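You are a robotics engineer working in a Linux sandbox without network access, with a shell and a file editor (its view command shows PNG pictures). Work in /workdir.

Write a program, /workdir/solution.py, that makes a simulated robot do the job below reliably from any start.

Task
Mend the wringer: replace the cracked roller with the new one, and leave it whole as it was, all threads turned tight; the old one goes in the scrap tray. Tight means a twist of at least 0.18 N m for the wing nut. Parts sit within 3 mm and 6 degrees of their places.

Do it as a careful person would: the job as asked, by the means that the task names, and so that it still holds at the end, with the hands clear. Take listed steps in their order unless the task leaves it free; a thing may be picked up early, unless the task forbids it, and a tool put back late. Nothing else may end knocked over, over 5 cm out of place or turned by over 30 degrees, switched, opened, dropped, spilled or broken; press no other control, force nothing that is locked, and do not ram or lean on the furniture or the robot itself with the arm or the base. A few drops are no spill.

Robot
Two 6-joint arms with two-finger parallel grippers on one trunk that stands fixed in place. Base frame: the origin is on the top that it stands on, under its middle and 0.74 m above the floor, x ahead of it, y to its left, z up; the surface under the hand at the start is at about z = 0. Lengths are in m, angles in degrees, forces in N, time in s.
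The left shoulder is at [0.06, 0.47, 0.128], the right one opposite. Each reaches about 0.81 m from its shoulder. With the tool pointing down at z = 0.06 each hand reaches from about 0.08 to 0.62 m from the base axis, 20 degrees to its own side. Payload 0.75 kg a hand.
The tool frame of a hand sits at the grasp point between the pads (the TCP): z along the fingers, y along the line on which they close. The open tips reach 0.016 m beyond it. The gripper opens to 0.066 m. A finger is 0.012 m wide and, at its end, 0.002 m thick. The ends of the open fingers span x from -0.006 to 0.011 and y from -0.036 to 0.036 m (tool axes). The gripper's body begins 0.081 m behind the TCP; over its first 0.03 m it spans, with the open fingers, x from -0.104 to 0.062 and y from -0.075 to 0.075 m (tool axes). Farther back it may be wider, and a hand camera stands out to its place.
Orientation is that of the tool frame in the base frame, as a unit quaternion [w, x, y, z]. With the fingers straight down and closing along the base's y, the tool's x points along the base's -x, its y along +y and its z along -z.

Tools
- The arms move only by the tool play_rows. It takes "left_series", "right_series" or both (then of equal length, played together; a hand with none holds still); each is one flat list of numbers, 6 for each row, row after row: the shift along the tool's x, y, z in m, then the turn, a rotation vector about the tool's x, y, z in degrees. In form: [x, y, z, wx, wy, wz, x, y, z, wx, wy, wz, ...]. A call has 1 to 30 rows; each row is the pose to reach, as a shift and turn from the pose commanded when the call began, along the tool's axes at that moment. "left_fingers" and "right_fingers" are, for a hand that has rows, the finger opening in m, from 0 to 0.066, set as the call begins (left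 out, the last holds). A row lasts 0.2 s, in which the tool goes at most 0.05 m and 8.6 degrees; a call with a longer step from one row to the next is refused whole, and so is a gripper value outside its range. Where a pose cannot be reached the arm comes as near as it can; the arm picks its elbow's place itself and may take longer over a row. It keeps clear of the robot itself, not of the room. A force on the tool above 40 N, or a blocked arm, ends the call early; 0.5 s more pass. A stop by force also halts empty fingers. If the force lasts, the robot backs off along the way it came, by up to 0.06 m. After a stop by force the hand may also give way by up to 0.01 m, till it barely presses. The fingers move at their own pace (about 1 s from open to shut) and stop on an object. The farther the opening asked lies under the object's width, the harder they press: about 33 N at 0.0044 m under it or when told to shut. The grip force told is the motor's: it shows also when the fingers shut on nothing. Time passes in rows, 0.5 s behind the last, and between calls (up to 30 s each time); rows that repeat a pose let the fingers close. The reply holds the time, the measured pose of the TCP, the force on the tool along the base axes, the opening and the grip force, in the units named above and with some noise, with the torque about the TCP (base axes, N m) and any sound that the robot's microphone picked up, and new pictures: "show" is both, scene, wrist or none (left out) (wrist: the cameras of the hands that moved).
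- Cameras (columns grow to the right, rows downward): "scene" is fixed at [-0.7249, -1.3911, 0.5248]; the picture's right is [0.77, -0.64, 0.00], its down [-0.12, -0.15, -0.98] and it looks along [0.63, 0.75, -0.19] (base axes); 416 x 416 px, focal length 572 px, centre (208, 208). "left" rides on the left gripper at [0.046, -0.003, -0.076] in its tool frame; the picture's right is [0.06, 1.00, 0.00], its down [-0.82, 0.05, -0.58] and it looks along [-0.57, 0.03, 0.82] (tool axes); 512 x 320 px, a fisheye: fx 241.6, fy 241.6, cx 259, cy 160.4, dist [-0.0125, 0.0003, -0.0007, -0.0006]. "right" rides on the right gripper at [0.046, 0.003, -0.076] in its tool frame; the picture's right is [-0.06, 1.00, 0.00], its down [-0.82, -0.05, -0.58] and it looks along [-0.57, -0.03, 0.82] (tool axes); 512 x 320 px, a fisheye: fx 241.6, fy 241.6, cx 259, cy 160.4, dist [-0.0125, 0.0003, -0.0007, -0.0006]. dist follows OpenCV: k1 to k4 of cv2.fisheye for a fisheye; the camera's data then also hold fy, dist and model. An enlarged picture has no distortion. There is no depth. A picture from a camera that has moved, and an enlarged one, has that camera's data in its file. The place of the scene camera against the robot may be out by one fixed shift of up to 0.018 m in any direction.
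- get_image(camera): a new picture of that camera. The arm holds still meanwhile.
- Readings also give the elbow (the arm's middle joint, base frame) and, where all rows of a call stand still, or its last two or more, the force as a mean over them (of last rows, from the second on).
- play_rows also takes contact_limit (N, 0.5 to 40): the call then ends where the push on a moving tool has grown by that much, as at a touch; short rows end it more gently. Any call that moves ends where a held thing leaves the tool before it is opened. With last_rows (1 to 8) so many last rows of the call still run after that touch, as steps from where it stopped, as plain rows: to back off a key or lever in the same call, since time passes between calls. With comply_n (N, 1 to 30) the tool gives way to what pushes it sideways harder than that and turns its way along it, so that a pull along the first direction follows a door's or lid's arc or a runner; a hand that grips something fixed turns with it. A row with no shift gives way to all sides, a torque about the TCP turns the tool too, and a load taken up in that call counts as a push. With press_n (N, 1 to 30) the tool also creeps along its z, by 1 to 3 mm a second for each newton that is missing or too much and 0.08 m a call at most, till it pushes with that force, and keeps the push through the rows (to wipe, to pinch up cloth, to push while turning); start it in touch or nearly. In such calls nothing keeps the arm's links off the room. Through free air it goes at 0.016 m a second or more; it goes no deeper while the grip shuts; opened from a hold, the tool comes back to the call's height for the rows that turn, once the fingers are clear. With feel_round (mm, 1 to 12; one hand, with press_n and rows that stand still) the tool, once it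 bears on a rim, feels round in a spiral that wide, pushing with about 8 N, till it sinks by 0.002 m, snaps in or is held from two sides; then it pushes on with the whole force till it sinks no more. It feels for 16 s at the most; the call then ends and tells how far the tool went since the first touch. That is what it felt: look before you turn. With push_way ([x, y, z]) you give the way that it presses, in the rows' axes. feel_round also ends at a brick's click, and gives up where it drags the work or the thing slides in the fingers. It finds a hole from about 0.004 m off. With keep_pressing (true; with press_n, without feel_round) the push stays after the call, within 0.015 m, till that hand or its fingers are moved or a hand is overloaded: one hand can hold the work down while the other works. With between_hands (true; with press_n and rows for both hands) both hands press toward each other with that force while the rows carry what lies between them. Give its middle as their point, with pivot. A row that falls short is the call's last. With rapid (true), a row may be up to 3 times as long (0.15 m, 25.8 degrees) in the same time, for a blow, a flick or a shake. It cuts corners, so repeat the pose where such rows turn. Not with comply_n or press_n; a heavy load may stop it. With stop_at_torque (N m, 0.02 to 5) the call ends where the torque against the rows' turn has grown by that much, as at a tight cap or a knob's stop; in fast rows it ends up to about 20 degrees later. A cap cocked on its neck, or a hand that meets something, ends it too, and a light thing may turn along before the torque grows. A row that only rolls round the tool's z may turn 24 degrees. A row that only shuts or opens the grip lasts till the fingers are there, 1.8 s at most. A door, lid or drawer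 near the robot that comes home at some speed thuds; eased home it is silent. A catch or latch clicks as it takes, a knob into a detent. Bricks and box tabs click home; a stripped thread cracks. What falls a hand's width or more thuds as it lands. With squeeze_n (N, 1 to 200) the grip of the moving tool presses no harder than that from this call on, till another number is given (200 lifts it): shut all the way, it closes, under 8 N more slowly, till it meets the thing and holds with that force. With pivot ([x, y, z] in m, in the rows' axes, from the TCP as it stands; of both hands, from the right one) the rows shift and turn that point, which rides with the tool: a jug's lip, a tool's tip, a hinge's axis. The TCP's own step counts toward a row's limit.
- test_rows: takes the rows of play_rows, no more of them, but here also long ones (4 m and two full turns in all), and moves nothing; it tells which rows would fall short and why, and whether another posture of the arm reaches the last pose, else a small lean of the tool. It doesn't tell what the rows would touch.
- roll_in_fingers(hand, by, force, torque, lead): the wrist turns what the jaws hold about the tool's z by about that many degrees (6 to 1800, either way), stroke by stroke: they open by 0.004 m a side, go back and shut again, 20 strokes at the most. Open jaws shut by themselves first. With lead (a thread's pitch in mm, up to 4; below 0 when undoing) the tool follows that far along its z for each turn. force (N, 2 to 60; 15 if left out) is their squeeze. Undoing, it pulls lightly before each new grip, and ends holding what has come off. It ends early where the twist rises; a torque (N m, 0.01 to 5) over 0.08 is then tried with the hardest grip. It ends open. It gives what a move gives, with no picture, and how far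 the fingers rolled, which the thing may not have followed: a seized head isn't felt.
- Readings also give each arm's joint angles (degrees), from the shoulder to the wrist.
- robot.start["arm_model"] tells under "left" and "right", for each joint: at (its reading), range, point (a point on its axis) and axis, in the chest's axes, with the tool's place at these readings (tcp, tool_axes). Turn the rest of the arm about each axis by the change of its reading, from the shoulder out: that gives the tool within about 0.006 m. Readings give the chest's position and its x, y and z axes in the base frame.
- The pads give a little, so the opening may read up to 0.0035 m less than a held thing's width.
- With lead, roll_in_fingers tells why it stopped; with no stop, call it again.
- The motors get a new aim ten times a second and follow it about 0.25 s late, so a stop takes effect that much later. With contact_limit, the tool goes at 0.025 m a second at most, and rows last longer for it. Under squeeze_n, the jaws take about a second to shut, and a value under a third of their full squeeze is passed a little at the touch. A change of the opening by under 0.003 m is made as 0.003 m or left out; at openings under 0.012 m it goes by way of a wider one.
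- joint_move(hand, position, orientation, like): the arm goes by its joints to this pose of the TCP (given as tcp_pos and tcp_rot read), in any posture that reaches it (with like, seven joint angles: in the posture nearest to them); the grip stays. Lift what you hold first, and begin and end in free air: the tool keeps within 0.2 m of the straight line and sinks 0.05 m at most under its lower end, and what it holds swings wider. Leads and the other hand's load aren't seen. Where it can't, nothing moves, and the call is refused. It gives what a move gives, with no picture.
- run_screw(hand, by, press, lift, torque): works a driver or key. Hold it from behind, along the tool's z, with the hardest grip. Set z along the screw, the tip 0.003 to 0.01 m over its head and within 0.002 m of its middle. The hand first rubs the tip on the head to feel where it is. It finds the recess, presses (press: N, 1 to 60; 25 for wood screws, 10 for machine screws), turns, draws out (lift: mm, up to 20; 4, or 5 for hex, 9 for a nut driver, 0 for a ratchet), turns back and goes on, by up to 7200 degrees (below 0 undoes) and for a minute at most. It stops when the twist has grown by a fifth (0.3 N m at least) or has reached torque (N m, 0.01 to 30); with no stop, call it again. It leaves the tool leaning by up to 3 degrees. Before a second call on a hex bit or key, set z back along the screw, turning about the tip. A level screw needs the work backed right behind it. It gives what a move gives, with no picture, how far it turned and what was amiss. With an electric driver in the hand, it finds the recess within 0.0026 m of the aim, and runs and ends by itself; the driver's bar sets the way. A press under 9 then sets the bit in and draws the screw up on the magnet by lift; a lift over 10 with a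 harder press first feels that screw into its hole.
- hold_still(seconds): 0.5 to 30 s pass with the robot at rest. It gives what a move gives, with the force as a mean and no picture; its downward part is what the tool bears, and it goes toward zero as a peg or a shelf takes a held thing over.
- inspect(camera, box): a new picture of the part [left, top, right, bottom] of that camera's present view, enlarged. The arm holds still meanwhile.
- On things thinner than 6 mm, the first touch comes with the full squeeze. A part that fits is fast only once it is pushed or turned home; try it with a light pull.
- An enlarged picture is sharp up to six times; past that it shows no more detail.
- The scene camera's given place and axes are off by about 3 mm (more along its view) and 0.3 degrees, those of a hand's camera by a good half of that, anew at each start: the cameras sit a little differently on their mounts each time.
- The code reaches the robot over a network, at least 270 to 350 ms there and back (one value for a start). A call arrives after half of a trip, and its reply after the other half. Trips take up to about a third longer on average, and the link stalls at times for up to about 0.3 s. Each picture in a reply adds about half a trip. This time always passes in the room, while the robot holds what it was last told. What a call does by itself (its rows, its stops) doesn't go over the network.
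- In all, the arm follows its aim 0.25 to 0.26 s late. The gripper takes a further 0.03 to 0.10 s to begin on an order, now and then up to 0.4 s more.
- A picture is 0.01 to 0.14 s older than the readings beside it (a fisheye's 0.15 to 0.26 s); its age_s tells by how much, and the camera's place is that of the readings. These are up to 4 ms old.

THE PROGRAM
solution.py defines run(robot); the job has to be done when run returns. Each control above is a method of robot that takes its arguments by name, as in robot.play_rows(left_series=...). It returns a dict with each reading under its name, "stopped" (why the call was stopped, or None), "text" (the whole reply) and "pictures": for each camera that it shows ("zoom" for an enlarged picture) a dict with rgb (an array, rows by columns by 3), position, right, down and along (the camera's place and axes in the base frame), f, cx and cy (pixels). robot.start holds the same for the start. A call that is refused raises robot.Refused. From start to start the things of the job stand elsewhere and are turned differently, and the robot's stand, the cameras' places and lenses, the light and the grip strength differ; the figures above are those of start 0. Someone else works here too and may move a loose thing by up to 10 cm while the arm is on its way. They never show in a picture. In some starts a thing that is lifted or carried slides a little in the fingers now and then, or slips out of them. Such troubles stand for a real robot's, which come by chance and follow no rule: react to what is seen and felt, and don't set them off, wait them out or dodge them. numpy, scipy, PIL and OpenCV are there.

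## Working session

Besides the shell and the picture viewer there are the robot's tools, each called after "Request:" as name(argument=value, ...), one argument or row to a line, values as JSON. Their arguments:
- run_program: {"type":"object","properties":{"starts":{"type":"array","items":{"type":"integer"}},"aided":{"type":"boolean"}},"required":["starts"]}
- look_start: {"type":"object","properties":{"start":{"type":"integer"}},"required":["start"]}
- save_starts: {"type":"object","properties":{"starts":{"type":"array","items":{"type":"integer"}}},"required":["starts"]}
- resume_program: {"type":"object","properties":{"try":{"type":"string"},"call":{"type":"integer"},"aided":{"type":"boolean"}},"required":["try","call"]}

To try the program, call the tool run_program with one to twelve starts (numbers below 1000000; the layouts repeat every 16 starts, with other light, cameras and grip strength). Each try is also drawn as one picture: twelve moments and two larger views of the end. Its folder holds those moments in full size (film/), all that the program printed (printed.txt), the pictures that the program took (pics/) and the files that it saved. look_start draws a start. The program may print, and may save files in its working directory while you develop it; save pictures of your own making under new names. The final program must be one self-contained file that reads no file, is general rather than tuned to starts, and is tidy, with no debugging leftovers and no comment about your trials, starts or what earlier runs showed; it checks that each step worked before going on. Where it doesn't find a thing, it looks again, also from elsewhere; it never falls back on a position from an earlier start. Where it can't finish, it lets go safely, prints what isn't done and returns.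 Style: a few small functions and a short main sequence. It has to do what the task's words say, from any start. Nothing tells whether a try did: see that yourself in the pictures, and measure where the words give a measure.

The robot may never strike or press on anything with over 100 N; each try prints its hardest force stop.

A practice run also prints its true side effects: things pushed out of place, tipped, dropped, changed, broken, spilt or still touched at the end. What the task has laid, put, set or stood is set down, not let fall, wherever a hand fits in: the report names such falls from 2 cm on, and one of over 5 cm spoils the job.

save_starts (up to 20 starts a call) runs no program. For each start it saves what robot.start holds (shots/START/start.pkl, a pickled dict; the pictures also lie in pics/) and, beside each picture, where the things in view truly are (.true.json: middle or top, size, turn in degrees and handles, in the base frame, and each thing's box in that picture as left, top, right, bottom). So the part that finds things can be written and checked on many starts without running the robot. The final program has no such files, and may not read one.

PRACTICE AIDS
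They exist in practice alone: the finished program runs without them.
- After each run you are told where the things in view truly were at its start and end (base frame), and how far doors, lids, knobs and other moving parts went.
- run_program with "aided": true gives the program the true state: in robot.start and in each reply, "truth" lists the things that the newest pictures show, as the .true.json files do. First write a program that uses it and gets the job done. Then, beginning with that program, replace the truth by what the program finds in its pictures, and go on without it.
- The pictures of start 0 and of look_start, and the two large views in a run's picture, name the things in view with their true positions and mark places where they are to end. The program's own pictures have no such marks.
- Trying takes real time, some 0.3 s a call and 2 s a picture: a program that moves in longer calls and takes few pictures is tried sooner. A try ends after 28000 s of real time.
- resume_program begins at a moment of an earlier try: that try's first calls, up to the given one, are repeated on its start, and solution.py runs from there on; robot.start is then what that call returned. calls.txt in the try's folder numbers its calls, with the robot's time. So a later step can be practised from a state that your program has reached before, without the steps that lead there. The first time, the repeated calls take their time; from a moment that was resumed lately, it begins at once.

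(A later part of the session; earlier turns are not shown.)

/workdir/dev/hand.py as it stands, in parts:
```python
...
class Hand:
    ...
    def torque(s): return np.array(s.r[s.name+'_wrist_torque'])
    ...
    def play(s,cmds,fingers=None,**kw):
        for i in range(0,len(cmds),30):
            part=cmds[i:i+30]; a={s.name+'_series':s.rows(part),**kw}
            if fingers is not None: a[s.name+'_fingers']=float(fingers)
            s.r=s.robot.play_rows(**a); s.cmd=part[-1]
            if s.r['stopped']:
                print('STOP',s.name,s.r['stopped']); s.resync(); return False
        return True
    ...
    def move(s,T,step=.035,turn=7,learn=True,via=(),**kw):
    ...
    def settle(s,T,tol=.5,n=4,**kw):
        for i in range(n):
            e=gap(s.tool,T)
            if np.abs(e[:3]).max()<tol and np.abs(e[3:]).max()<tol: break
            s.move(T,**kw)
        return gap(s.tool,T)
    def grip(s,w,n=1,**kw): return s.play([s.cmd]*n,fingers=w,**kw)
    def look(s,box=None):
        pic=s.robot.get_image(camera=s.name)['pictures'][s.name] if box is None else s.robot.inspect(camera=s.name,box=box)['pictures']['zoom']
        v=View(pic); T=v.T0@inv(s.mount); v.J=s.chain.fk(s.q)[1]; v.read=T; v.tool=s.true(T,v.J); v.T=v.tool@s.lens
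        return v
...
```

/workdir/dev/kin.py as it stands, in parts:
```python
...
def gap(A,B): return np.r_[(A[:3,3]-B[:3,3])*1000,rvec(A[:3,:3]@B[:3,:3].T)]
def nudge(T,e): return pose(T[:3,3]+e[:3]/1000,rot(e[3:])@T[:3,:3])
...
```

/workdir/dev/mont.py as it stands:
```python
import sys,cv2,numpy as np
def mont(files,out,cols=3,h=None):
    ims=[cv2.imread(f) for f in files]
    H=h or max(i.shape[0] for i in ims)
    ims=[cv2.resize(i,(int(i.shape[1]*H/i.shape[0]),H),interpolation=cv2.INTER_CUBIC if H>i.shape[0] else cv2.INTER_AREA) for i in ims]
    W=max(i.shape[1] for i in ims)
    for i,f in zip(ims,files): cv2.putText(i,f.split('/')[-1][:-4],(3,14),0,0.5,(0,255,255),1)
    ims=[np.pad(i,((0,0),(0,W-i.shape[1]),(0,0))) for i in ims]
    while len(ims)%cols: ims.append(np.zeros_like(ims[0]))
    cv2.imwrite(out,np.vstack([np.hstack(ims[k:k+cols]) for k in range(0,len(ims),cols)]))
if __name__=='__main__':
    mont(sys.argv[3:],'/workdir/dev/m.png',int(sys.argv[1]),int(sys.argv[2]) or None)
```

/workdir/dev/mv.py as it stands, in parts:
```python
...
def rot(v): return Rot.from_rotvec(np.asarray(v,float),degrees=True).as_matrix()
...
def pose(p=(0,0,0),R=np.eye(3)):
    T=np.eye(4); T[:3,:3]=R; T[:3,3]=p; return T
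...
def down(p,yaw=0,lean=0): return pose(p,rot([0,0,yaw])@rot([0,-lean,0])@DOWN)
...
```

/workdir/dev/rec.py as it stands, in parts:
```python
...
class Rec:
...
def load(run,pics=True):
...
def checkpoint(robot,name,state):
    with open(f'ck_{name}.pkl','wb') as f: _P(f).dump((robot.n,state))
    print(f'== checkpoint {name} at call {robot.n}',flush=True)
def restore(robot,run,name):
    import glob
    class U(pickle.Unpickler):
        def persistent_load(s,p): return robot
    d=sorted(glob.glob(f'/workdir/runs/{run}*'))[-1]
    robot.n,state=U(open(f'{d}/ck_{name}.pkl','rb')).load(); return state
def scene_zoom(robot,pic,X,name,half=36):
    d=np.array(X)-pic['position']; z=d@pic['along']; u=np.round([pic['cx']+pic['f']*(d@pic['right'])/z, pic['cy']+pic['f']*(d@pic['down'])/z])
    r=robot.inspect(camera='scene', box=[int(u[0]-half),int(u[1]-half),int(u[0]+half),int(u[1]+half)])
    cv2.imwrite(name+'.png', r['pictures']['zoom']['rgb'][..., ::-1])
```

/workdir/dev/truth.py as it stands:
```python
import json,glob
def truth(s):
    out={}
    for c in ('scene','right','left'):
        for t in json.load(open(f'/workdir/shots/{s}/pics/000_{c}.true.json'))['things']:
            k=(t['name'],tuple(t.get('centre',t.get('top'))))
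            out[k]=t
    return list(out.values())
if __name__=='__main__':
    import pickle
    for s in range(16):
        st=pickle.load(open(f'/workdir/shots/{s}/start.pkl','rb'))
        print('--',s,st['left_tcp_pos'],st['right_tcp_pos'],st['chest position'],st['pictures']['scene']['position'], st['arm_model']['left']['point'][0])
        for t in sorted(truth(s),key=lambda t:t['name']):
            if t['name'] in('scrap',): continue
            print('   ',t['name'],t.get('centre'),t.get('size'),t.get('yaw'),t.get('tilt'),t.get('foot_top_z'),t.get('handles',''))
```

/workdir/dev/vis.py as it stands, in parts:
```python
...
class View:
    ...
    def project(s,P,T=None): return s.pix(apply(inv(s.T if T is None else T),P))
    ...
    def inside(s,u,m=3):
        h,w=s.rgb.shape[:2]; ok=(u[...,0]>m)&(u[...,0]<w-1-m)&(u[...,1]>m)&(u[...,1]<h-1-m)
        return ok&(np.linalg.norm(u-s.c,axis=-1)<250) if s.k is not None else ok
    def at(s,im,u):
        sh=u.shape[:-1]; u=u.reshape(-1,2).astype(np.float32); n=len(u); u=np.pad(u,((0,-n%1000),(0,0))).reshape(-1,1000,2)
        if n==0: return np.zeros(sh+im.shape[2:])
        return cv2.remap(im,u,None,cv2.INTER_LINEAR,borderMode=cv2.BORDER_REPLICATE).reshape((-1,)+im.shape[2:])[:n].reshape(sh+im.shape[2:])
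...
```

View /workdir/start0/pics/000_scene.png

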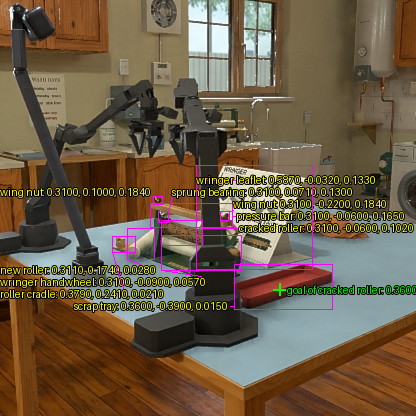

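```bash
cd /workdir; ls runs/008_start8 runs/007_start8 runs/006_start8 runs/005_start8 runs/004_start1 | head -120; cat runs/008_start8/printed.txt | head -80; python3 dev/truth.py | head -40
```

```text
runs/004_start1:
calls.txt
film
film.png
log.pkl
pics
printed.txt
solution.py

runs/005_start8:
calls.txt
film
film.png
log.pkl
pics
printed.txt
solution.py
z_f0_23.png
z_f0_28.png
z_f90_21.png
z_f90_23.png
z_g.png
z_g2.png

runs/006_start8:
calls.txt
film
film.png
log.pkl
pics
printed.txt
solution.py

runs/007_start8:
calls.txt
ck_a.pkl
ck_k0.pkl
ck_k1.pkl
ck_k2.pkl
ck_k3.pkl
film
film.png
log.pkl
pics
printed.txt
solution.py

runs/008_start8:
calls.txt
ck_a.pkl
ck_k0.pkl
ck_k1.pkl
ck_k10.pkl
ck_k11.pkl
ck_k2.pkl
ck_k3.pkl
ck_k4.pkl
ck_k5.pkl
ck_k6.pkl
ck_k7.pkl
ck_k8.pkl
ck_k9.pkl
ck_off.pkl
film
film.png
log.pkl
pics
printed.txt
solution.py
z_off.png
z_off2.png
left fingertips [-0.96  1.32 -1.82] 1.0
left fix [-8.13 -2.54  4.06 -2.96  2.74 -0.46] 0.74 538 0.24
left fix [ 0.76  1.38 -0.58 -0.04  0.03 -0.05] 0.83 430 0.20
left fix [ 1.89 -0.59 -0.32 -0.51  0.44 -0.03] 0.78 483 0.23
left fix [ 0.72 -0.4   0.48  0.03  0.13  0.  ] 0.79 478 0.21
[-0.86 -0.4  -0.33  4.08 -0.55 -0.71 -0.36  1.56 -1.76 -0.18 -0.11  0.01 -0.32  1.84 -0.7  -0.19 -0.05  0.27  0.31 -0.01 -0.13 -0.01  0.04 -0.02]
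== checkpoint a at call 10
0 w 0.0164 [0.64 1.58 0.95] [ 0.8  -3.29  1.52] [ 0.9  -3.47  1.6 ] tq -0.06 [  1.9  -3.1 -13.6] [0.174, 0.196] 85.0
STOP left stopped in row 8 (left hand): the force on the tool passed its limit at 49 N (the readings are from after the stop); the commanded pose is now the measured one
== checkpoint k0 at call 19
1 w 0.0157 [ 0.43 -0.82 -1.99] [ 0.63 -1.02 -1.36] [ 0.63 -1.12 -1.28] tq -0.11 [ -0.2   1.4 -13.1] [0.174, 0.196] 115.0
== checkpoint k1 at call 28
2 w 0.0157 [ 0.63 -1.41 -0.97] [ 0.52 -0.41 -0.59] [ 0.52 -0.51 -0.5 ] tq -0.08 [ -0.3   1.3 -16.3] [0.174, 0.196] -67.0
== checkpoint k2 at call 37
3 w 0.0157 [ 0.62 -0.71  0.39] [ 0.62 -0.71  0.88] [ 0.51 -0.9   1.04] tq -0.06 [  1.   -0.8 -14.4] [0.175, 0.197] 113.0
== checkpoint k3 at call 45
4 w 0.0157 [ 0.6   0.09 -0.26] [ 0.71 -1.59  0.4 ] [ 0.72 -1.78  0.58] tq -0.05 [  0.6  -0.1 -15.2] [0.176, 0.198] -68.0
== checkpoint k4 at call 53
5 w 0.0157 [ 0.8   1.08 -0.15] [ 0.62 -2.37  0.55] [ 0.72 -2.46  0.68] tq -0.1 [  1.2  -0.1 -12. ] [0.176, 0.198] 112.0
== checkpoint k5 at call 62
6 w 0.0157 [ 0.7  -0.1   0.67] [ 0.51 -1.48  1.2 ] [ 0.51 -1.57  1.28] tq -0.1 [  0.7   0.8 -16.6] [0.177, 0.199] -68.0
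== checkpoint k6 at call 71
7 w 0.0157 [ 0.58 -0.27  0.84] [ 0.7  -1.36  1.49] [ 0.7  -1.36  1.59] tq -0.09 [  1.6  -0.9 -17.1] [0.177, 0.2] 112.0
== checkpoint k7 at call 80
8 w 0.0157 [0.76 0.64 1.91] [ 0.49 -1.95  2.45] [ 0.59 -2.14  2.5 ] tq -0.11 [  0.4  -0.5 -13.6] [0.178, 0.2] -68.0
== checkpoint k8 at call 89
9 w 0.0157 [0.76 0.63 0.24] [ 0.59 -1.96  0.84] [ 0.69 -2.05  0.92] tq -0.07 [  0.6  -1.  -13. ] [0.179, 0.201] 111.0
== checkpoint k9 at call 98
10 w 0.0157 [0.76 0.15 0.61] [ 0.48 -1.73  1.21] [ 0.58 -1.82  1.3 ] tq -0.08 [ -0.2   0.6 -10. ] [0.179, 0.201] -69.0
== checkpoint k10 at call 107
11 w 0.0157 [0.76 0.14 0.05] [ 0.57 -1.74  0.51] [ 0.58 -1.83  0.68] tq -0.11 [-0.1  0.2 -8.6] [0.18, 0.202] 111.0
== checkpoint k11 at call 116
12 w 0.0157 [ 0.64  0.76 -0.02] [ 0.05 -2.21  0.82] [-1.21  0.45  7.62] tq -0.08 [-2.9  2.8 -2.1] [0.187, 0.21] -68.0
== checkpoint off at call 123
-- 0 [0.2694, 0.1071, 0.3428] [0.2562, -0.1345, 0.3438] [-0.0, 0.0, 0.128] [-0.7249 -1.3911  0.5248] [0.06, 0.47, -0.048]
    cracked roller [0.31, -0.06, 0.102] [0.279, 0.046, 0.046] -90.0 0 [0.08, 0.125] 
    new roller [0.311, 0.174, 0.028] [0.279, 0.046, 0.046] 35.0 63 [-0.009, 0.065] 
    pressure bar [0.31, -0.06, 0.165] [0.36, 0.034, 0.016] -90.0 0 [0.157, 0.173] 
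    roller cradle [0.379, 0.241, 0.021] [0.29, 0.06, 0.042] 1.0 0 [0.0, 0.042] 
    scrap tray [0.36, -0.39, 0.015] [0.11, 0.33, 0.03] -90.0 0 [0.0, 0.03] 
    sprung bearing [0.31, 0.071, 0.13] [0.02, 0.024, 0.052] -90.0 0 [0.104, 0.156] 
    sprung bearing [0.31, -0.192, 0.13] [0.02, 0.024, 0.052] -90.0 0 [0.104, 0.156] 
    wing nut [0.31, 0.1, 0.184] [0.046, 0.018, 0.022] -90.0 0 [0.173, 0.195] 
    wing nut [0.31, -0.22, 0.184] [0.046, 0.018, 0.022] -90.0 0 [0.173, 0.195] 
    wringer handwheel [0.31, -0.09, 0.057] None None None None [[0.31, -0.269, 0.089]]
    wringer leaflet [0.587, -0.032, 0.133] [0.42, 0.193, 0.265] -95.0 0 [0.0, 0.265] 
-- 1 [0.3007, 0.4695, 0.3378] [0.2585, -0.129, 0.3433] [-0.0002, 0.0, 0.128] [-0.3768  0.9473  1.0087] [0.06, 0.47, -0.048]
    cracked roller [0.31, -0.06, 0.102] [0.279, 0.046, 0.046] -90.0 0 [0.08, 0.125] 
    new roller [0.244, 0.158, 0.023] [0.279, 0.046, 0.046] -180.0 0 [0.0, 0.046] 
    pressure bar [0.31, -0.06, 0.165] [0.36, 0.034, 0.016] -90.0 0 [0.157, 0.173] 
    roller cradle [0.35, 0.24, 0.021] [0.29, 0.06, 0.042] 0.0 0 [0.0, 0.042] 
    scrap tray [0.36, -0.39, 0.015] [0.11, 0.33, 0.03] -90.0 0 [0.0, 0.03] 
    sprung bearing [0.31, 0.071, 0.13] [0.02, 0.024, 0.052] -90.0 0 [0.104, 0.156] 
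    sprung bearing [0.31, -0.192, 0.13] [0.02, 0.024, 0.052] -90.0 0 [0.104, 0.156] 
    wing nut [0.31, 0.1, 0.184] [0.046, 0.018, 0.022] -90.0 0 [0.173, 0.195] 
    wing nut [0.31, -0.22, 0.184] [0.046, 0.018, 0.022] -90.0 0 [0.173, 0.195] 
    wringer handwheel [0.31, -0.09, 0.057] None None None None [[0.31, -0.269, 0.089]]
    wringer leaflet [0.573, -0.055, 0.133] [0.42, 0.193, 0.265] -93.0 0 [0.0, 0.265] 
-- 2 [0.3003, 0.4695, 0.3404] [0.2686, -0.2317, 0.3445] [0.0001, -0.0001, 0.128] [-0.2448  0.4389  1.023 ] [0.06, 0.47, -0.048]
    cracked roller [0.31, -0.11, 0.102] [0.279, 0.046, 0.046] -90.0 0 [0.08, 0.125] 
    new roller [0.285, 0.117, 0.028] [0.279, 0.046, 0.046] -135.0 126 [-0.01, 0.065] 
    pressure bar [0.31, -0.11, 0.165] [0.36, 0.034, 0.016] -90.0 0 [0.157, 0.173] 
    roller cradle [0.317, 0.201, 0.021] [0.29, 0.06, 0.042] 6.0 0 [0.0, 0.042] 
    scrap tray [0.36, -0.44, 0.015] [0.11, 0.33, 0.03] -90.0 0 [0.0, 0.03] 
    sprung bearing [0.31, 0.022, 0.13] [0.02, 0.024, 0.052] -90.0 0 [0.104, 0.156] 
    sprung bearing [0.31, -0.242, 0.13] [0.02, 0.024, 0.052] -90.0 0 [0.104, 0.156] 
    wing nut [0.31, 0.05, 0.184] [0.046, 0.018, 0.022] -90.0 0 [0.173, 0.195] 
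    wing nut [0.31, -0.27, 0.184] [0.046, 0.018, 0.022] -90.0 0 [0.173, 0.195] 
    wringer handwheel [0.31, -0.14, 0.057] None None None None [[0.31, -0.319, 0.089]]
    wringer leaflet [0.535, -0.097, 0.133] [0.42, 0.193, 0.265] -84.0 0 [0.0, 0.265] 
-- 3 [0.3006, 0.4702, 0.3373] [0.303, -0.1825, 0.3436] [0.0, -0.0, 0.1281] [-0.3669  0.5564  1.3468] [0.06, 0.47, -0.048]
    cracked roller [0.31, -0.11, 0.102] [0.279, 0.046, 0.046] -90.0 0 [0.08, 0.125] 
    new roller [0.259, 0.102, 0.023] [0.279, 0.046, 0.046] -157.0 130 [-0.009, 0.055] 
    pressure bar [0.31, -0.11, 0.165] [0.36, 0.034, 0.016] -90.0 0 [0.157, 0.173] 
```

```bash
cd /workdir; ls runs/008_start8/pics | head -30; cat runs/008_start8/solution.py; cat runs/008_start8/calls.txt | tail -8
```

```text
000_left.json
000_left.png
000_right.json
000_right.png
000_scene.json
000_scene.png
001_left.json
001_left.png
003_left.json
003_left.png
006_left.json
006_left.png
009_left.json
009_left.png
011_left.json
011_left.png
020_left.json
020_left.png
032_left.json
032_left.png
043_left.json
043_left.png
053_left.json
053_left.png
063_left.json
063_left.png
074_left.json
074_left.png
085_left.json
085_left.png
import sys; sys.path.insert(0,'/workdir/dev')
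from rec import *
from hand import *
np.set_printoptions(precision=2,suppress=True,linewidth=160)
def run(robot):
    robot=Rec(robot); cam=robot.start['pictures']['scene']
    c=np.array([t for t in robot.start['truth'] if t['name']=='pressure bar'][0]['centre']); c[2]=0
    sc=whole(pose(c)); h=Hand(robot,'left'); s=1; h.fingertips()
    for p,yaw in (([-.06,.16,.28],0),([0,.16,.23],0),([0,.16,.23],180),([0,.16,.21],180)):
        T=down(c+np.array(p)*[1,s,1],-s*yaw); h.move(T); h.fix(sc,range(7))
    z=.173+.016+.002
    T=down(c+[0,s*.16,.21],-90); h.move(T); print(h.x)
    checkpoint(robot,'a',(h,c,cam))
    for k in range(16):
        T=down(c+[0,s*.16,z],-90); h.move(T,step=.01); h.settle(T,n=1); h.grip(0); C=h.cmd; e0=gap(h.tool,T)
        if not .014<h.width<.02: print('width',h.width); return
        if not h.play([C@pose(R=rot([0,0,-a])) for a in np.linspace(20,180,9)]): return
        e1=gap(h.tool,T); tq=h.torque[2]; C=h.cmd
        h.play([nudge(C,np.array([0,0,8.,0,0,0]))]*2); e2=gap(h.tool,T); F=h.force
        t=[t for t in robot.get_image(camera='left')['truth'] if t['name']=='wing nut' and t['centre'][1]>c[1]]
        print(k,'w',h.width,e0[:3],e1[:3],e2[:3],'tq',tq,F,t[0]['foot_top_z'],t[0]['yaw'])
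        if e2[2]-e1[2]>4.5: break
        h.play([C]); h.grip(.06); z=t[0]['foot_top_z'][0]+.018
        h.play([C@pose(R=rot([0,0,a])) for a in np.linspace(22.5,180,8)])
        checkpoint(robot,f'k{k}',(h,c,cam,z))
    scene_zoom(robot,cam,T[:3,3],'z_off')
    checkpoint(robot,'off',(h,c,cam))
    h.move(nudge(h.tool,np.array([0,0,15.,0,0,0]))); scene_zoom(robot,cam,T[:3,3],'z_off2');h.look([206,60,326,180])
119 195.2 s play_rows
120 197.8 s play_rows
121 199.0 s play_rows
122 199.3 s get_image
123 199.8 s inspect
124 201.7 s play_rows
125 202.0 s inspect
126 202.5 s inspect
```

```bash
cd /workdir; R=runs/008_start8; ls $R/pics/*.png | tail -5; python3 dev/mont.py 3 400 $R/pics/003_left.png $R/pics/009_left.png $R/pics/011_left.png $R/z_off.png $R/z_off2.png $(ls $R/pics/*zoom*.png | tail -1)
```

```text
runs/008_start8/pics/138_left.png
runs/008_start8/pics/149_left.png
runs/008_start8/pics/150_zoom.png
runs/008_start8/pics/152_zoom.png
runs/008_start8/pics/153_zoom.png
```

View /workdir/dev/m.png

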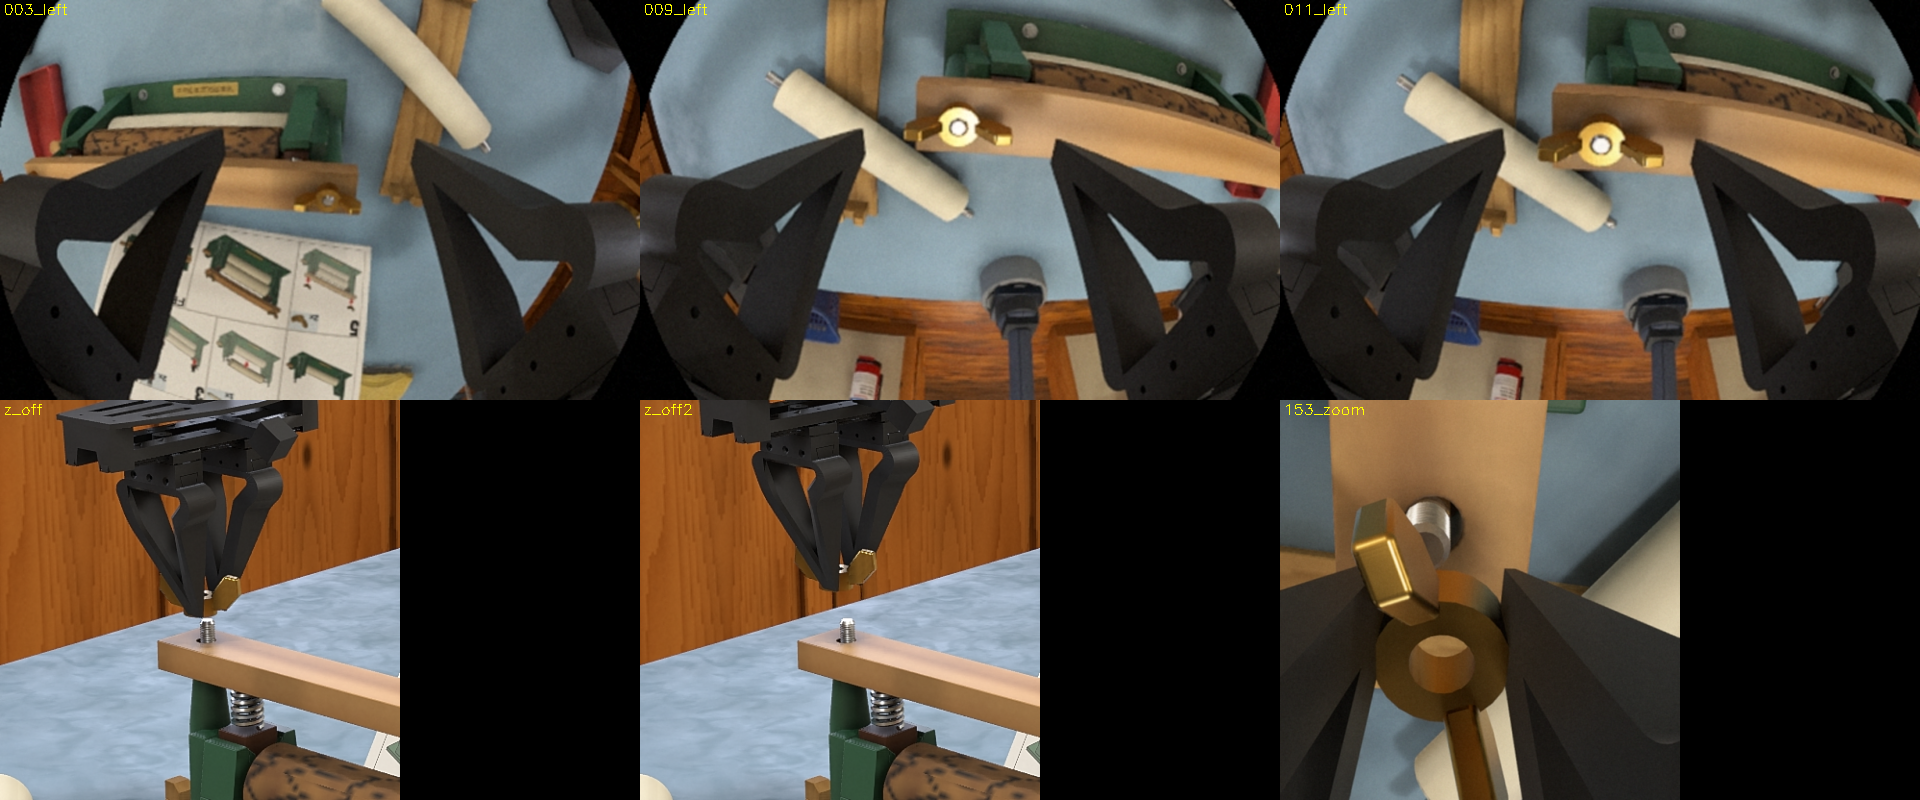

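```bash
cd /workdir/dev; cat > lay.py <<'E'
import pickle,cv2,numpy as np
from vis import *
from truth import truth
ims=[]
S=300
for s in range(16):
    st=pickle.load(open(f'/workdir/shots/{s}/start.pkl','rb'))
    v=View(st['pictures']['scene'])
    xs=np.arange(.9,-.2,-1/S); ys=np.arange(.8,-.8,-1/S)
    P=np.stack(np.meshgrid(xs,ys,[0],indexing='ij'),-1)[:,:,0]
    u=v.project(P); im=v.at(v.rgb,u)[...,::-1].copy(); im[~v.inside(u)]=0
    px=lambda p:(int((.8-p[1])*S),int((.9-p[0])*S))
    for t in truth(s):
        if t.get('size') and t.get('yaw') is not None:
            R=rot([0,0,t['yaw']]); c=np.array(t['centre']); a,b=t['size'][:2]
            Q=np.array([px(c+R@[i*a/2,j*b/2,0]) for i,j in((1,1),(1,-1),(-1,-1),(-1,1))])
            cv2.polylines(im,[Q],True,(0,255,255) if 'new' in t['name'] else (255,0,255),1)
    for c,r in(((0,0),.05),((.06,.47),.08),((.06,-.47),.08)): cv2.circle(im,px(c),int(r*S),(0,255,0),1)
    cv2.putText(im,str(s),(5,20),0,.7,(255,255,255),2); ims.append(im)
cv2.imwrite('m.png',np.vstack([np.hstack(ims[k:k+4]) for k in range(0,16,4)]))
E
python3 lay.py
```

```text
Traceback (most recent call last):
  File "/workdir/dev/lay.py", line 15, in <module>
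    R=rot([0,0,t['yaw']]); c=np.array(t['centre']); a,b=t['size'][:2]
                                      ~^^^^^^^^^^
KeyError: 'centre'
```

View /workdir/dev/m.png

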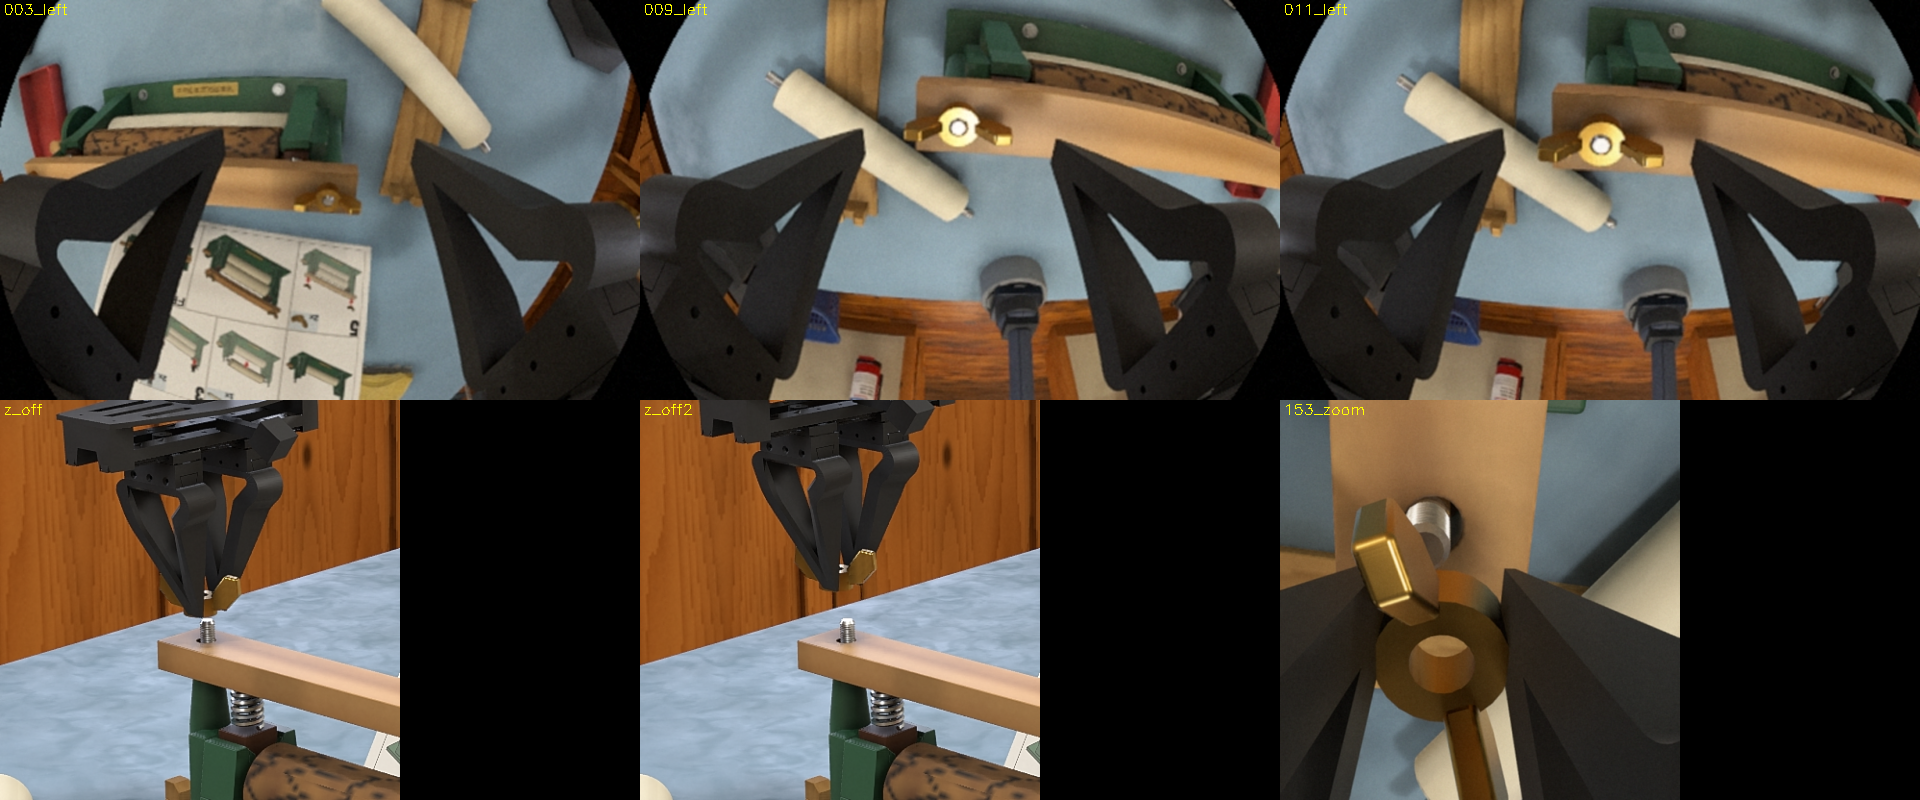

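```bash
cd /workdir/dev; sed -i "s/if t.get('size') and t.get('yaw') is not None:/if t.get('size') and t.get('yaw') is not None and 'centre' in t:/" lay.py; python3 lay.py && echo ok
```

```text
ok
```

View /workdir/dev/m.png

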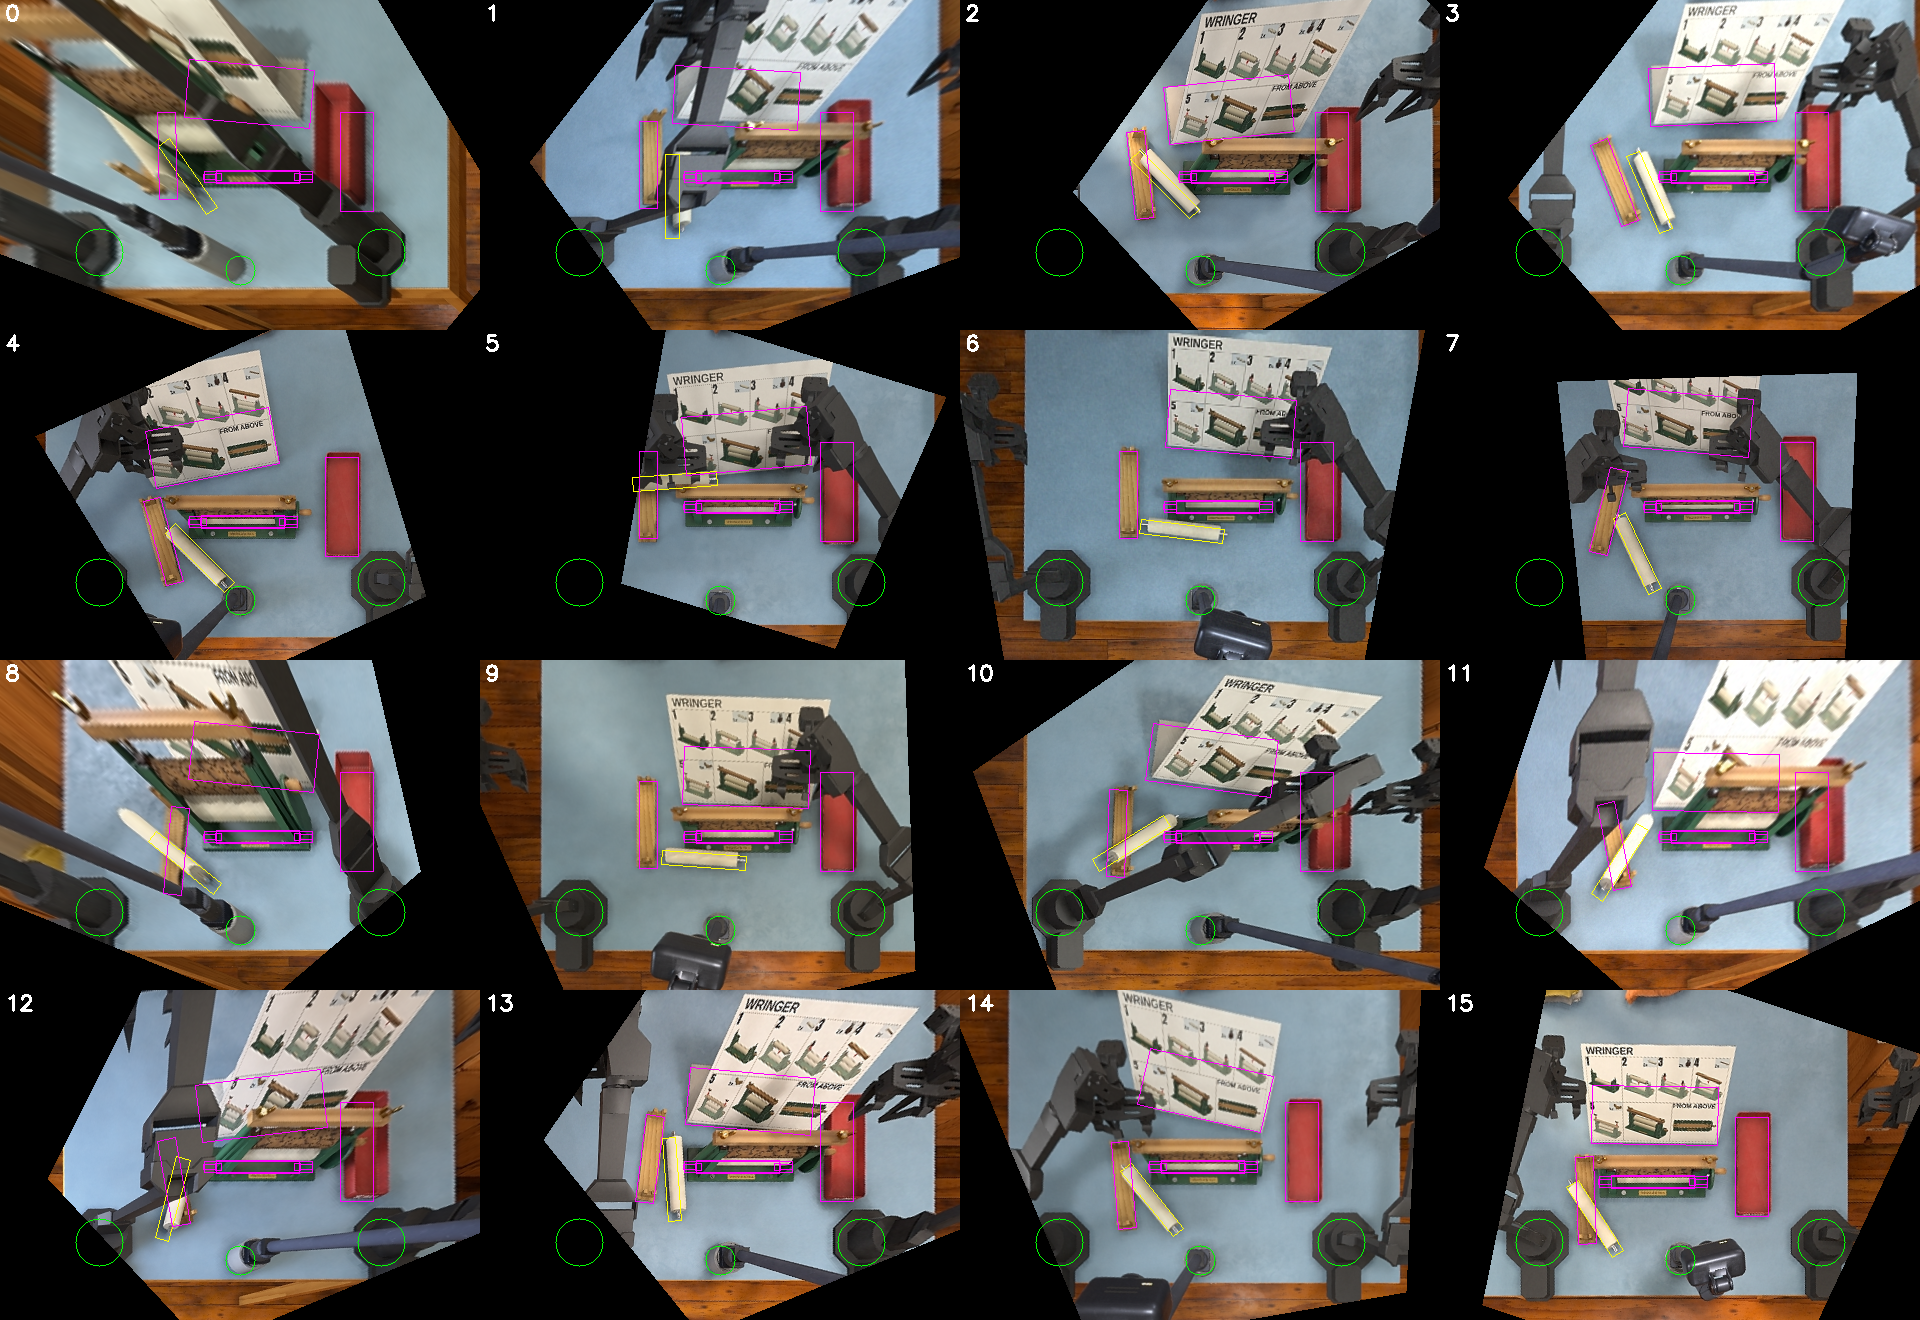

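```bash
cd /workdir; cat dev/refine.py; python3 - <<'E'
import cv2,numpy as np
a=cv2.imread('runs/009_start8/z_0.png'); b=cv2.imread('runs/009_start8/z_3.png'); c=cv2.imread('runs/005_start8/z_f0_23.png'); print(a.shape,c.shape)
cv2.imwrite('dev/m.png',np.hstack([cv2.resize(i,(640,640),interpolation=cv2.INTER_CUBIC) for i in(a,b,c)]))
E
```

```text
from model import *
from rec import load
import sys
np.set_printoptions(precision=2,suppress=True,linewidth=160)
def refine(views,build,g,keys,rounds=3):
    """views: list of (View,kind). build(g,kind)->scene, items"""
    for it in range(rounds):
        A=np.zeros((len(keys),)*2); b=np.zeros(len(keys)); meds=[]
        for v,kind in views:
            sc,items=build(g,kind); z=v.k is None
            fit_camera(v,sc,items,sig=(20,20,20,5,5,5),wins=(6,3) if z else (2.5,2)); win=(5 if z else 2.5)
            for i in items:
                o=outline(v,sc,i,gap=6)
                if not len(o['P']): continue
                d,w=match(v,o,win); solids,T=sc[i]; about=v.T[:3,3]+.09*v.T[:3,2]
                # barycentric dependence of each sample on the parameters: nearest edge endpoints
                J=np.zeros((len(d),len(keys)))
                for si in np.unique(o['I']):
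                    S=solids[si]; m=np.where(o['I']==si)[0]; a,e=S.edges[:,0],S.edges[:,1]
                    t=np.clip(((o['P'][m,None]-a)*(e-a)).sum(2)/((e-a)**2).sum(1),0,1); k=np.linalg.norm(a+t[...,None]*(e-a)-o['P'][m,None],axis=2).argmin(1); t=t[np.arange(len(m)),k]
                    ia=np.linalg.norm(S.pts[None]-a[k][:,None],axis=2).argmin(1); ie=np.linalg.norm(S.pts[None]-e[k][:,None],axis=2).argmin(1)
                    for j,key in enumerate(keys):
                        s2=pert(build,g,key,kind)[i]; P2=s2[0][si].pts
                        Q=apply(s2[1],P2[ia]*(1-t[:,None])+P2[ie]*t[:,None])
                        J[m,j]=((v.project(Q)-o['u'][m])*o['N'][m]).sum(1)/.1
                W=apply(T,o['P']); Jc=np.array([((v.project(W,twist(1e-2*e,about)@v.T)-o['u'])*o['N']).sum(1)/1e-2 for e in np.eye(6)]).T
                k=w/(1+(d/(1.5 if z else .8))**2)**2*(.3 if z else 1); v.acc=getattr(v,'acc',[])+[(J,Jc,k,d)]
            J,Jc,k,d=[np.concatenate(x) for x in zip(*v.acc)]; v.acc=[]
            Hc=np.linalg.inv(Jc.T@(Jc*k[:,None])+np.eye(6)*.01); B=J.T@(Jc*k[:,None])
            A+=J.T@(J*k[:,None])-B@Hc@B.T; b+=J.T@(k*d)-B@Hc@(Jc.T@(k*d)); meds.append(np.median(np.abs(d[k>.01])))
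        dx=np.linalg.solve(A+np.eye(len(keys))*.5,b)*1.3; g=dict(g)
        for key,x in zip(keys,dx): g[key]=round(g[key]+x,2)
        print('med',np.mean(meds).round(3),{k:float(g[k]) for k in keys},flush=True); CACHE.clear()
    print('sd',dict(zip(keys,np.sqrt(np.diag(np.linalg.inv(A+np.eye(len(keys))*.01))).round(2).tolist())))
    return g
CACHE={}
def pert(build,g,key,kind):
    k=(key,str(kind) if not isinstance(kind,dict) else kind['id'])
    if k not in CACHE: CACHE[k]=build({**g,key:g[key]+.1},kind)[0]
    return CACHE[k]
if __name__=='__main__':
    L=load('004'); views=[]; W=pose([.31,-.06,0]); memo={}
    def build(g,kind):
        k=str(g)
        if k not in memo: memo[k]=whole(W,g)
        return memo[k]+[(fingers(.066),kind['T'])],range(7)
    for e in L:
        if e['name']=='play_rows': last=e['r']
        if e['name']=='get_image':
            h=e['kw']['camera']; v=View(e['r']['pictures'][h]); T=reading(last,h); ok=last[h+'_grip_width']>.06
            fit_camera(v,build(G,dict(T=T))[0],range(8)); kind=dict(id=0,T=v.T@inv(v.T0)@T)
            if ok: views.append((v,kind))
        if e['name']=='inspect' and ok:
            z=View(e['r']['pictures']['zoom']); z.T=v.T.copy(); views.append((z,kind))
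    keys=[k for k in G if k not in('hz','hr','he','slot','br')]
    g=refine(views,build,G,keys,4)
(416, 416, 3) (416, 416, 3)
```

View /workdir/dev/m.png

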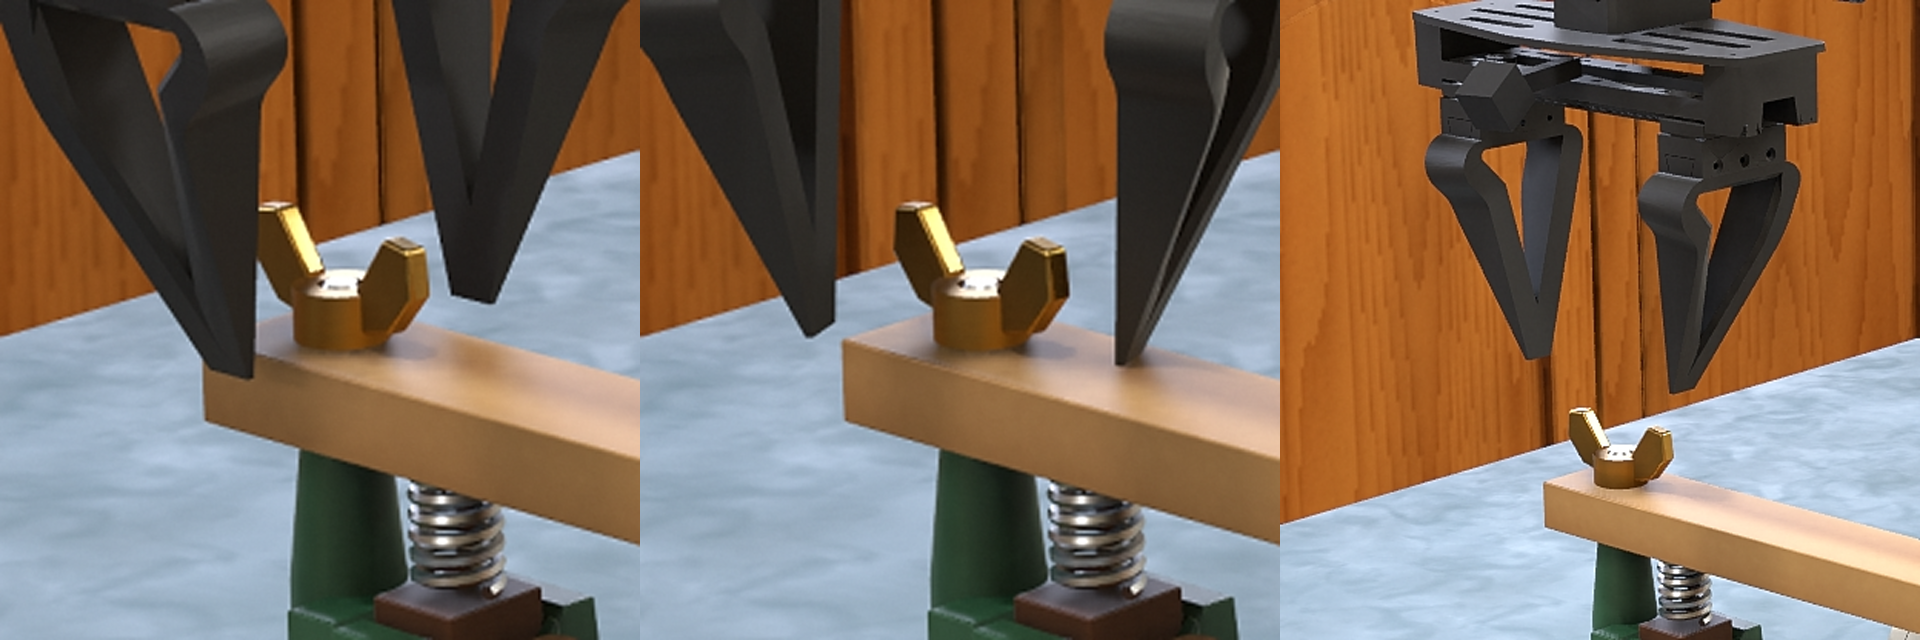

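```bash
cd /workdir; cat > solution.py <<'E'
import sys; sys.path.insert(0,'/workdir/dev')
from rec import *
from hand import *
np.set_printoptions(precision=2,suppress=True,linewidth=160)
def run(robot):
    robot=Rec(robot); h,c,cam=restore(robot,'008','off'); h.r=robot.start
    def nut():
        t=[t for t in robot.get_image(camera='left')['truth'] if t['name']=='wing nut' and t['centre'][1]>c[1]][0]
        return t
    h.move(nudge(h.tool,np.array([0,0,15.,0,0,0]))); h.look([176,60,336,220]); print(nut())
    T=down(c+[0,.16,.1835+.018+.004],90); h.move(T); print(h.settle(T)); h.look([176,60,336,220]); print(nut()); scene_zoom(robot,cam,T[:3,3],'z_a',20)
    checkpoint(robot,'above',(h,c,cam))
    T=down(c+[0,.16,.1835+.018-.006],90); h.move(T,step=.003,learn=False); print('down',gap(h.tool,T),h.force,nut()); scene_zoom(robot,cam,T[:3,3],'z_b',20)
    for k in range(16):
        C=h.cmd
        ok=h.play([C@pose([0,0,.00125*a/360],rot([0,0,a])) for a in np.linspace(15,180,12)],stop_at_torque=.25)
        e1=gap(h.tool,T); tq=h.torque[2]; C=h.cmd; print(h.r['text'][:600] if k==0 or not ok else '')
        if not ok: checkpoint(robot,'tight',(h,c,cam)); print(nut(),e1,tq); break
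        if k<2: h.play([nudge(C,np.array([0,0,10.,0,0,0]))]*2)
        e2=gap(h.tool,T); F=h.force; t=nut()
        print(k,'w',h.width,e1[:3],e2[:3],'tq',tq,F,t['foot_top_z'],t['yaw'])
        if e2[2]-e1[2]>4.5: break
        h.play([C]); h.grip(.06); z=t['foot_top_z'][0]+.019
        C=nudge(C,np.array([0,0,9.,0,0,0])); h.play([C]+[C@pose(R=rot([0,0,-a])) for a in np.linspace(22.5,180,8)])
        T=down(c+[0,.16,z],90); h.move(T,step=.01); h.grip(0)
        if not .014<h.width<.02: print('width',h.width); return
        checkpoint(robot,f'k{k}',(h,c,cam,z))
E
```

```text
(no output)
```

Request:
resume_program(
  try="008_start8",
  call=123,
  aided=true,
)

```text
start 8: the program ran to its end; ended at 221 s after 17 calls; force stops 1, the hardest at 49 N; side effects: wr nut0 is still touched; picture: runs/010_start8/film.png
truly, at the start (base frame, m): new roller middle [0.224, 0.183, 0.031], turned -129.0 degrees; pressure bar middle [0.31, -0.06, 0.165], turned -90.0 degrees; sprung bearing middle [0.31, 0.071, 0.13], turned -90.0 degrees; sprung bearing middle [0.31, -0.192, 0.13], turned -90.0 degrees; wing nut middle [0.31, 0.1, 0.184], turned -90.0 degrees; wing nut middle [0.31, -0.22, 0.184], turned -90.0 degrees; cracked roller middle [0.31, -0.06, 0.102], turned -90.0 degrees; scrap top [0.36, -0.39, 0.004], turned -90.0 degrees; wringer handwheel middle [0.31, -0.09, 0.057], turned to 0.0 degrees (shut 0.0, open 360.0); roller cradle middle [0.263, 0.212, 0.021], turned -5.0 degrees; scrap tray middle [0.36, -0.39, 0.015], turned -90.0 degrees; wringer leaflet middle [0.576, -0.046, 0.133], turned -96.0 degrees
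truly, at the end (base frame, m): new roller middle [0.224, 0.183, 0.031], turned -129.0 degrees; pressure bar middle [0.309, -0.06, 0.165], turned -90.0 degrees; sprung bearing middle [0.31, 0.071, 0.13], turned -90.0 degrees; sprung bearing middle [0.31, -0.192, 0.13], turned -90.0 degrees; wing nut middle [0.308, 0.1, 0.2], turned 112.0 degrees; wing nut middle [0.31, -0.22, 0.184], turned -90.0 degrees; cracked roller middle [0.31, -0.06, 0.102], turned -90.0 degrees; scrap top [0.36, -0.39, 0.004], turned -90.0 degrees; roller cradle middle [0.263, 0.212, 0.021], turned -5.0 degrees; wringer handwheel middle [0.31, -0.09, 0.057], turned to 0.0 degrees (shut 0.0, open 360.0); wringer leaflet middle [0.576, -0.046, 0.133], turned -96.0 degrees; scrap tray middle [0.36, -0.39, 0.015], turned -90.0 degrees
truly, parts that move: wringer handwheel turns from 0 (shut) to 360 (open) degrees: 0 at the start, 0 to 0 on the way, 0 at the end
{'name': 'wing nut', 'centre': [0.307, 0.104, 0.213], 'size': [0.046, 0.018, 0.022], 'yaw': -68.0, 'tilt': 1, 'foot_top_z': [0.201, 0.224]}
[ 0.39  0.24  1.19 -0.07 -0.05 -0.15]
{'name': 'wing nut', 'centre': [0.31, 0.103, 0.2], 'size': [0.046, 0.018, 0.022], 'yaw': -68.0, 'tilt': 0, 'foot_top_z': [0.189, 0.211]}
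== checkpoint above at call 134
down [ 0.99 -0.4   6.52 -0.78 -0.61  0.21] [ 0.8 -0.6  6. ] {'name': 'wing nut', 'centre': [0.311, 0.102, 0.195], 'size': [0.046, 0.018, 0.022], 'yaw': -68.0, 'tilt': 1, 'foot_top_z': [0.184, 0.206]}
clock: 218.9
left_tcp_pos: [0.3158, 0.1027, 0.1994]
left_tcp_rot: [0.005, 0.705, 0.709, 0.035]
left_contact_force: [-0.3, -0.5, 5.0]
left_wrist_torque: [0.07, 0.05, 0.13]
left_grip_width: 0.0157
left_grasp_force: 28.8
left_joint angles: [57.0, 17.9, 0.0, 71.5, -4.0, 91.0, -32.8]
left_elbow: [0.1411, 0.3449, 0.395]
right_tcp_pos: [0.2996, -0.1882, 0.344]
right_tcp_rot: [-0.006, -0.002, 1.0, -0.01]
right_contact_force: [0.6, -0.3, -0.4]
right_wrist_torque: [0.03, 0.02, 0.04]
right_grip_width: 0.0661
right_grasp_force: 0.1
right_joint angles: [49.7, 8.4, 0.0, 56.4, -0.2, 116.5, 49.4]
right_elbow:
0 w 0.0157 [ 0.09 -1.1   6.68] [-1.58  1.15 11.78] tq 0.13 [-3.2  6.  -2.4] [0.189, 0.212] 112.0
```

```bash
cd /workdir; R=runs/010_start8; ls $R/pics | head -40; python3 dev/mont.py 4 480 $(ls $R/pics/*zoom*.png | tail -4)
```

```text
153_zoom.json
153_zoom.png
155_zoom.json
155_zoom.png
156_left.json
156_left.png
163_zoom.json
163_zoom.png
164_left.json
164_left.png
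165_zoom.json
165_zoom.png
167_left.json
167_left.png
168_zoom.json
168_zoom.png
171_left.json
171_left.png
```

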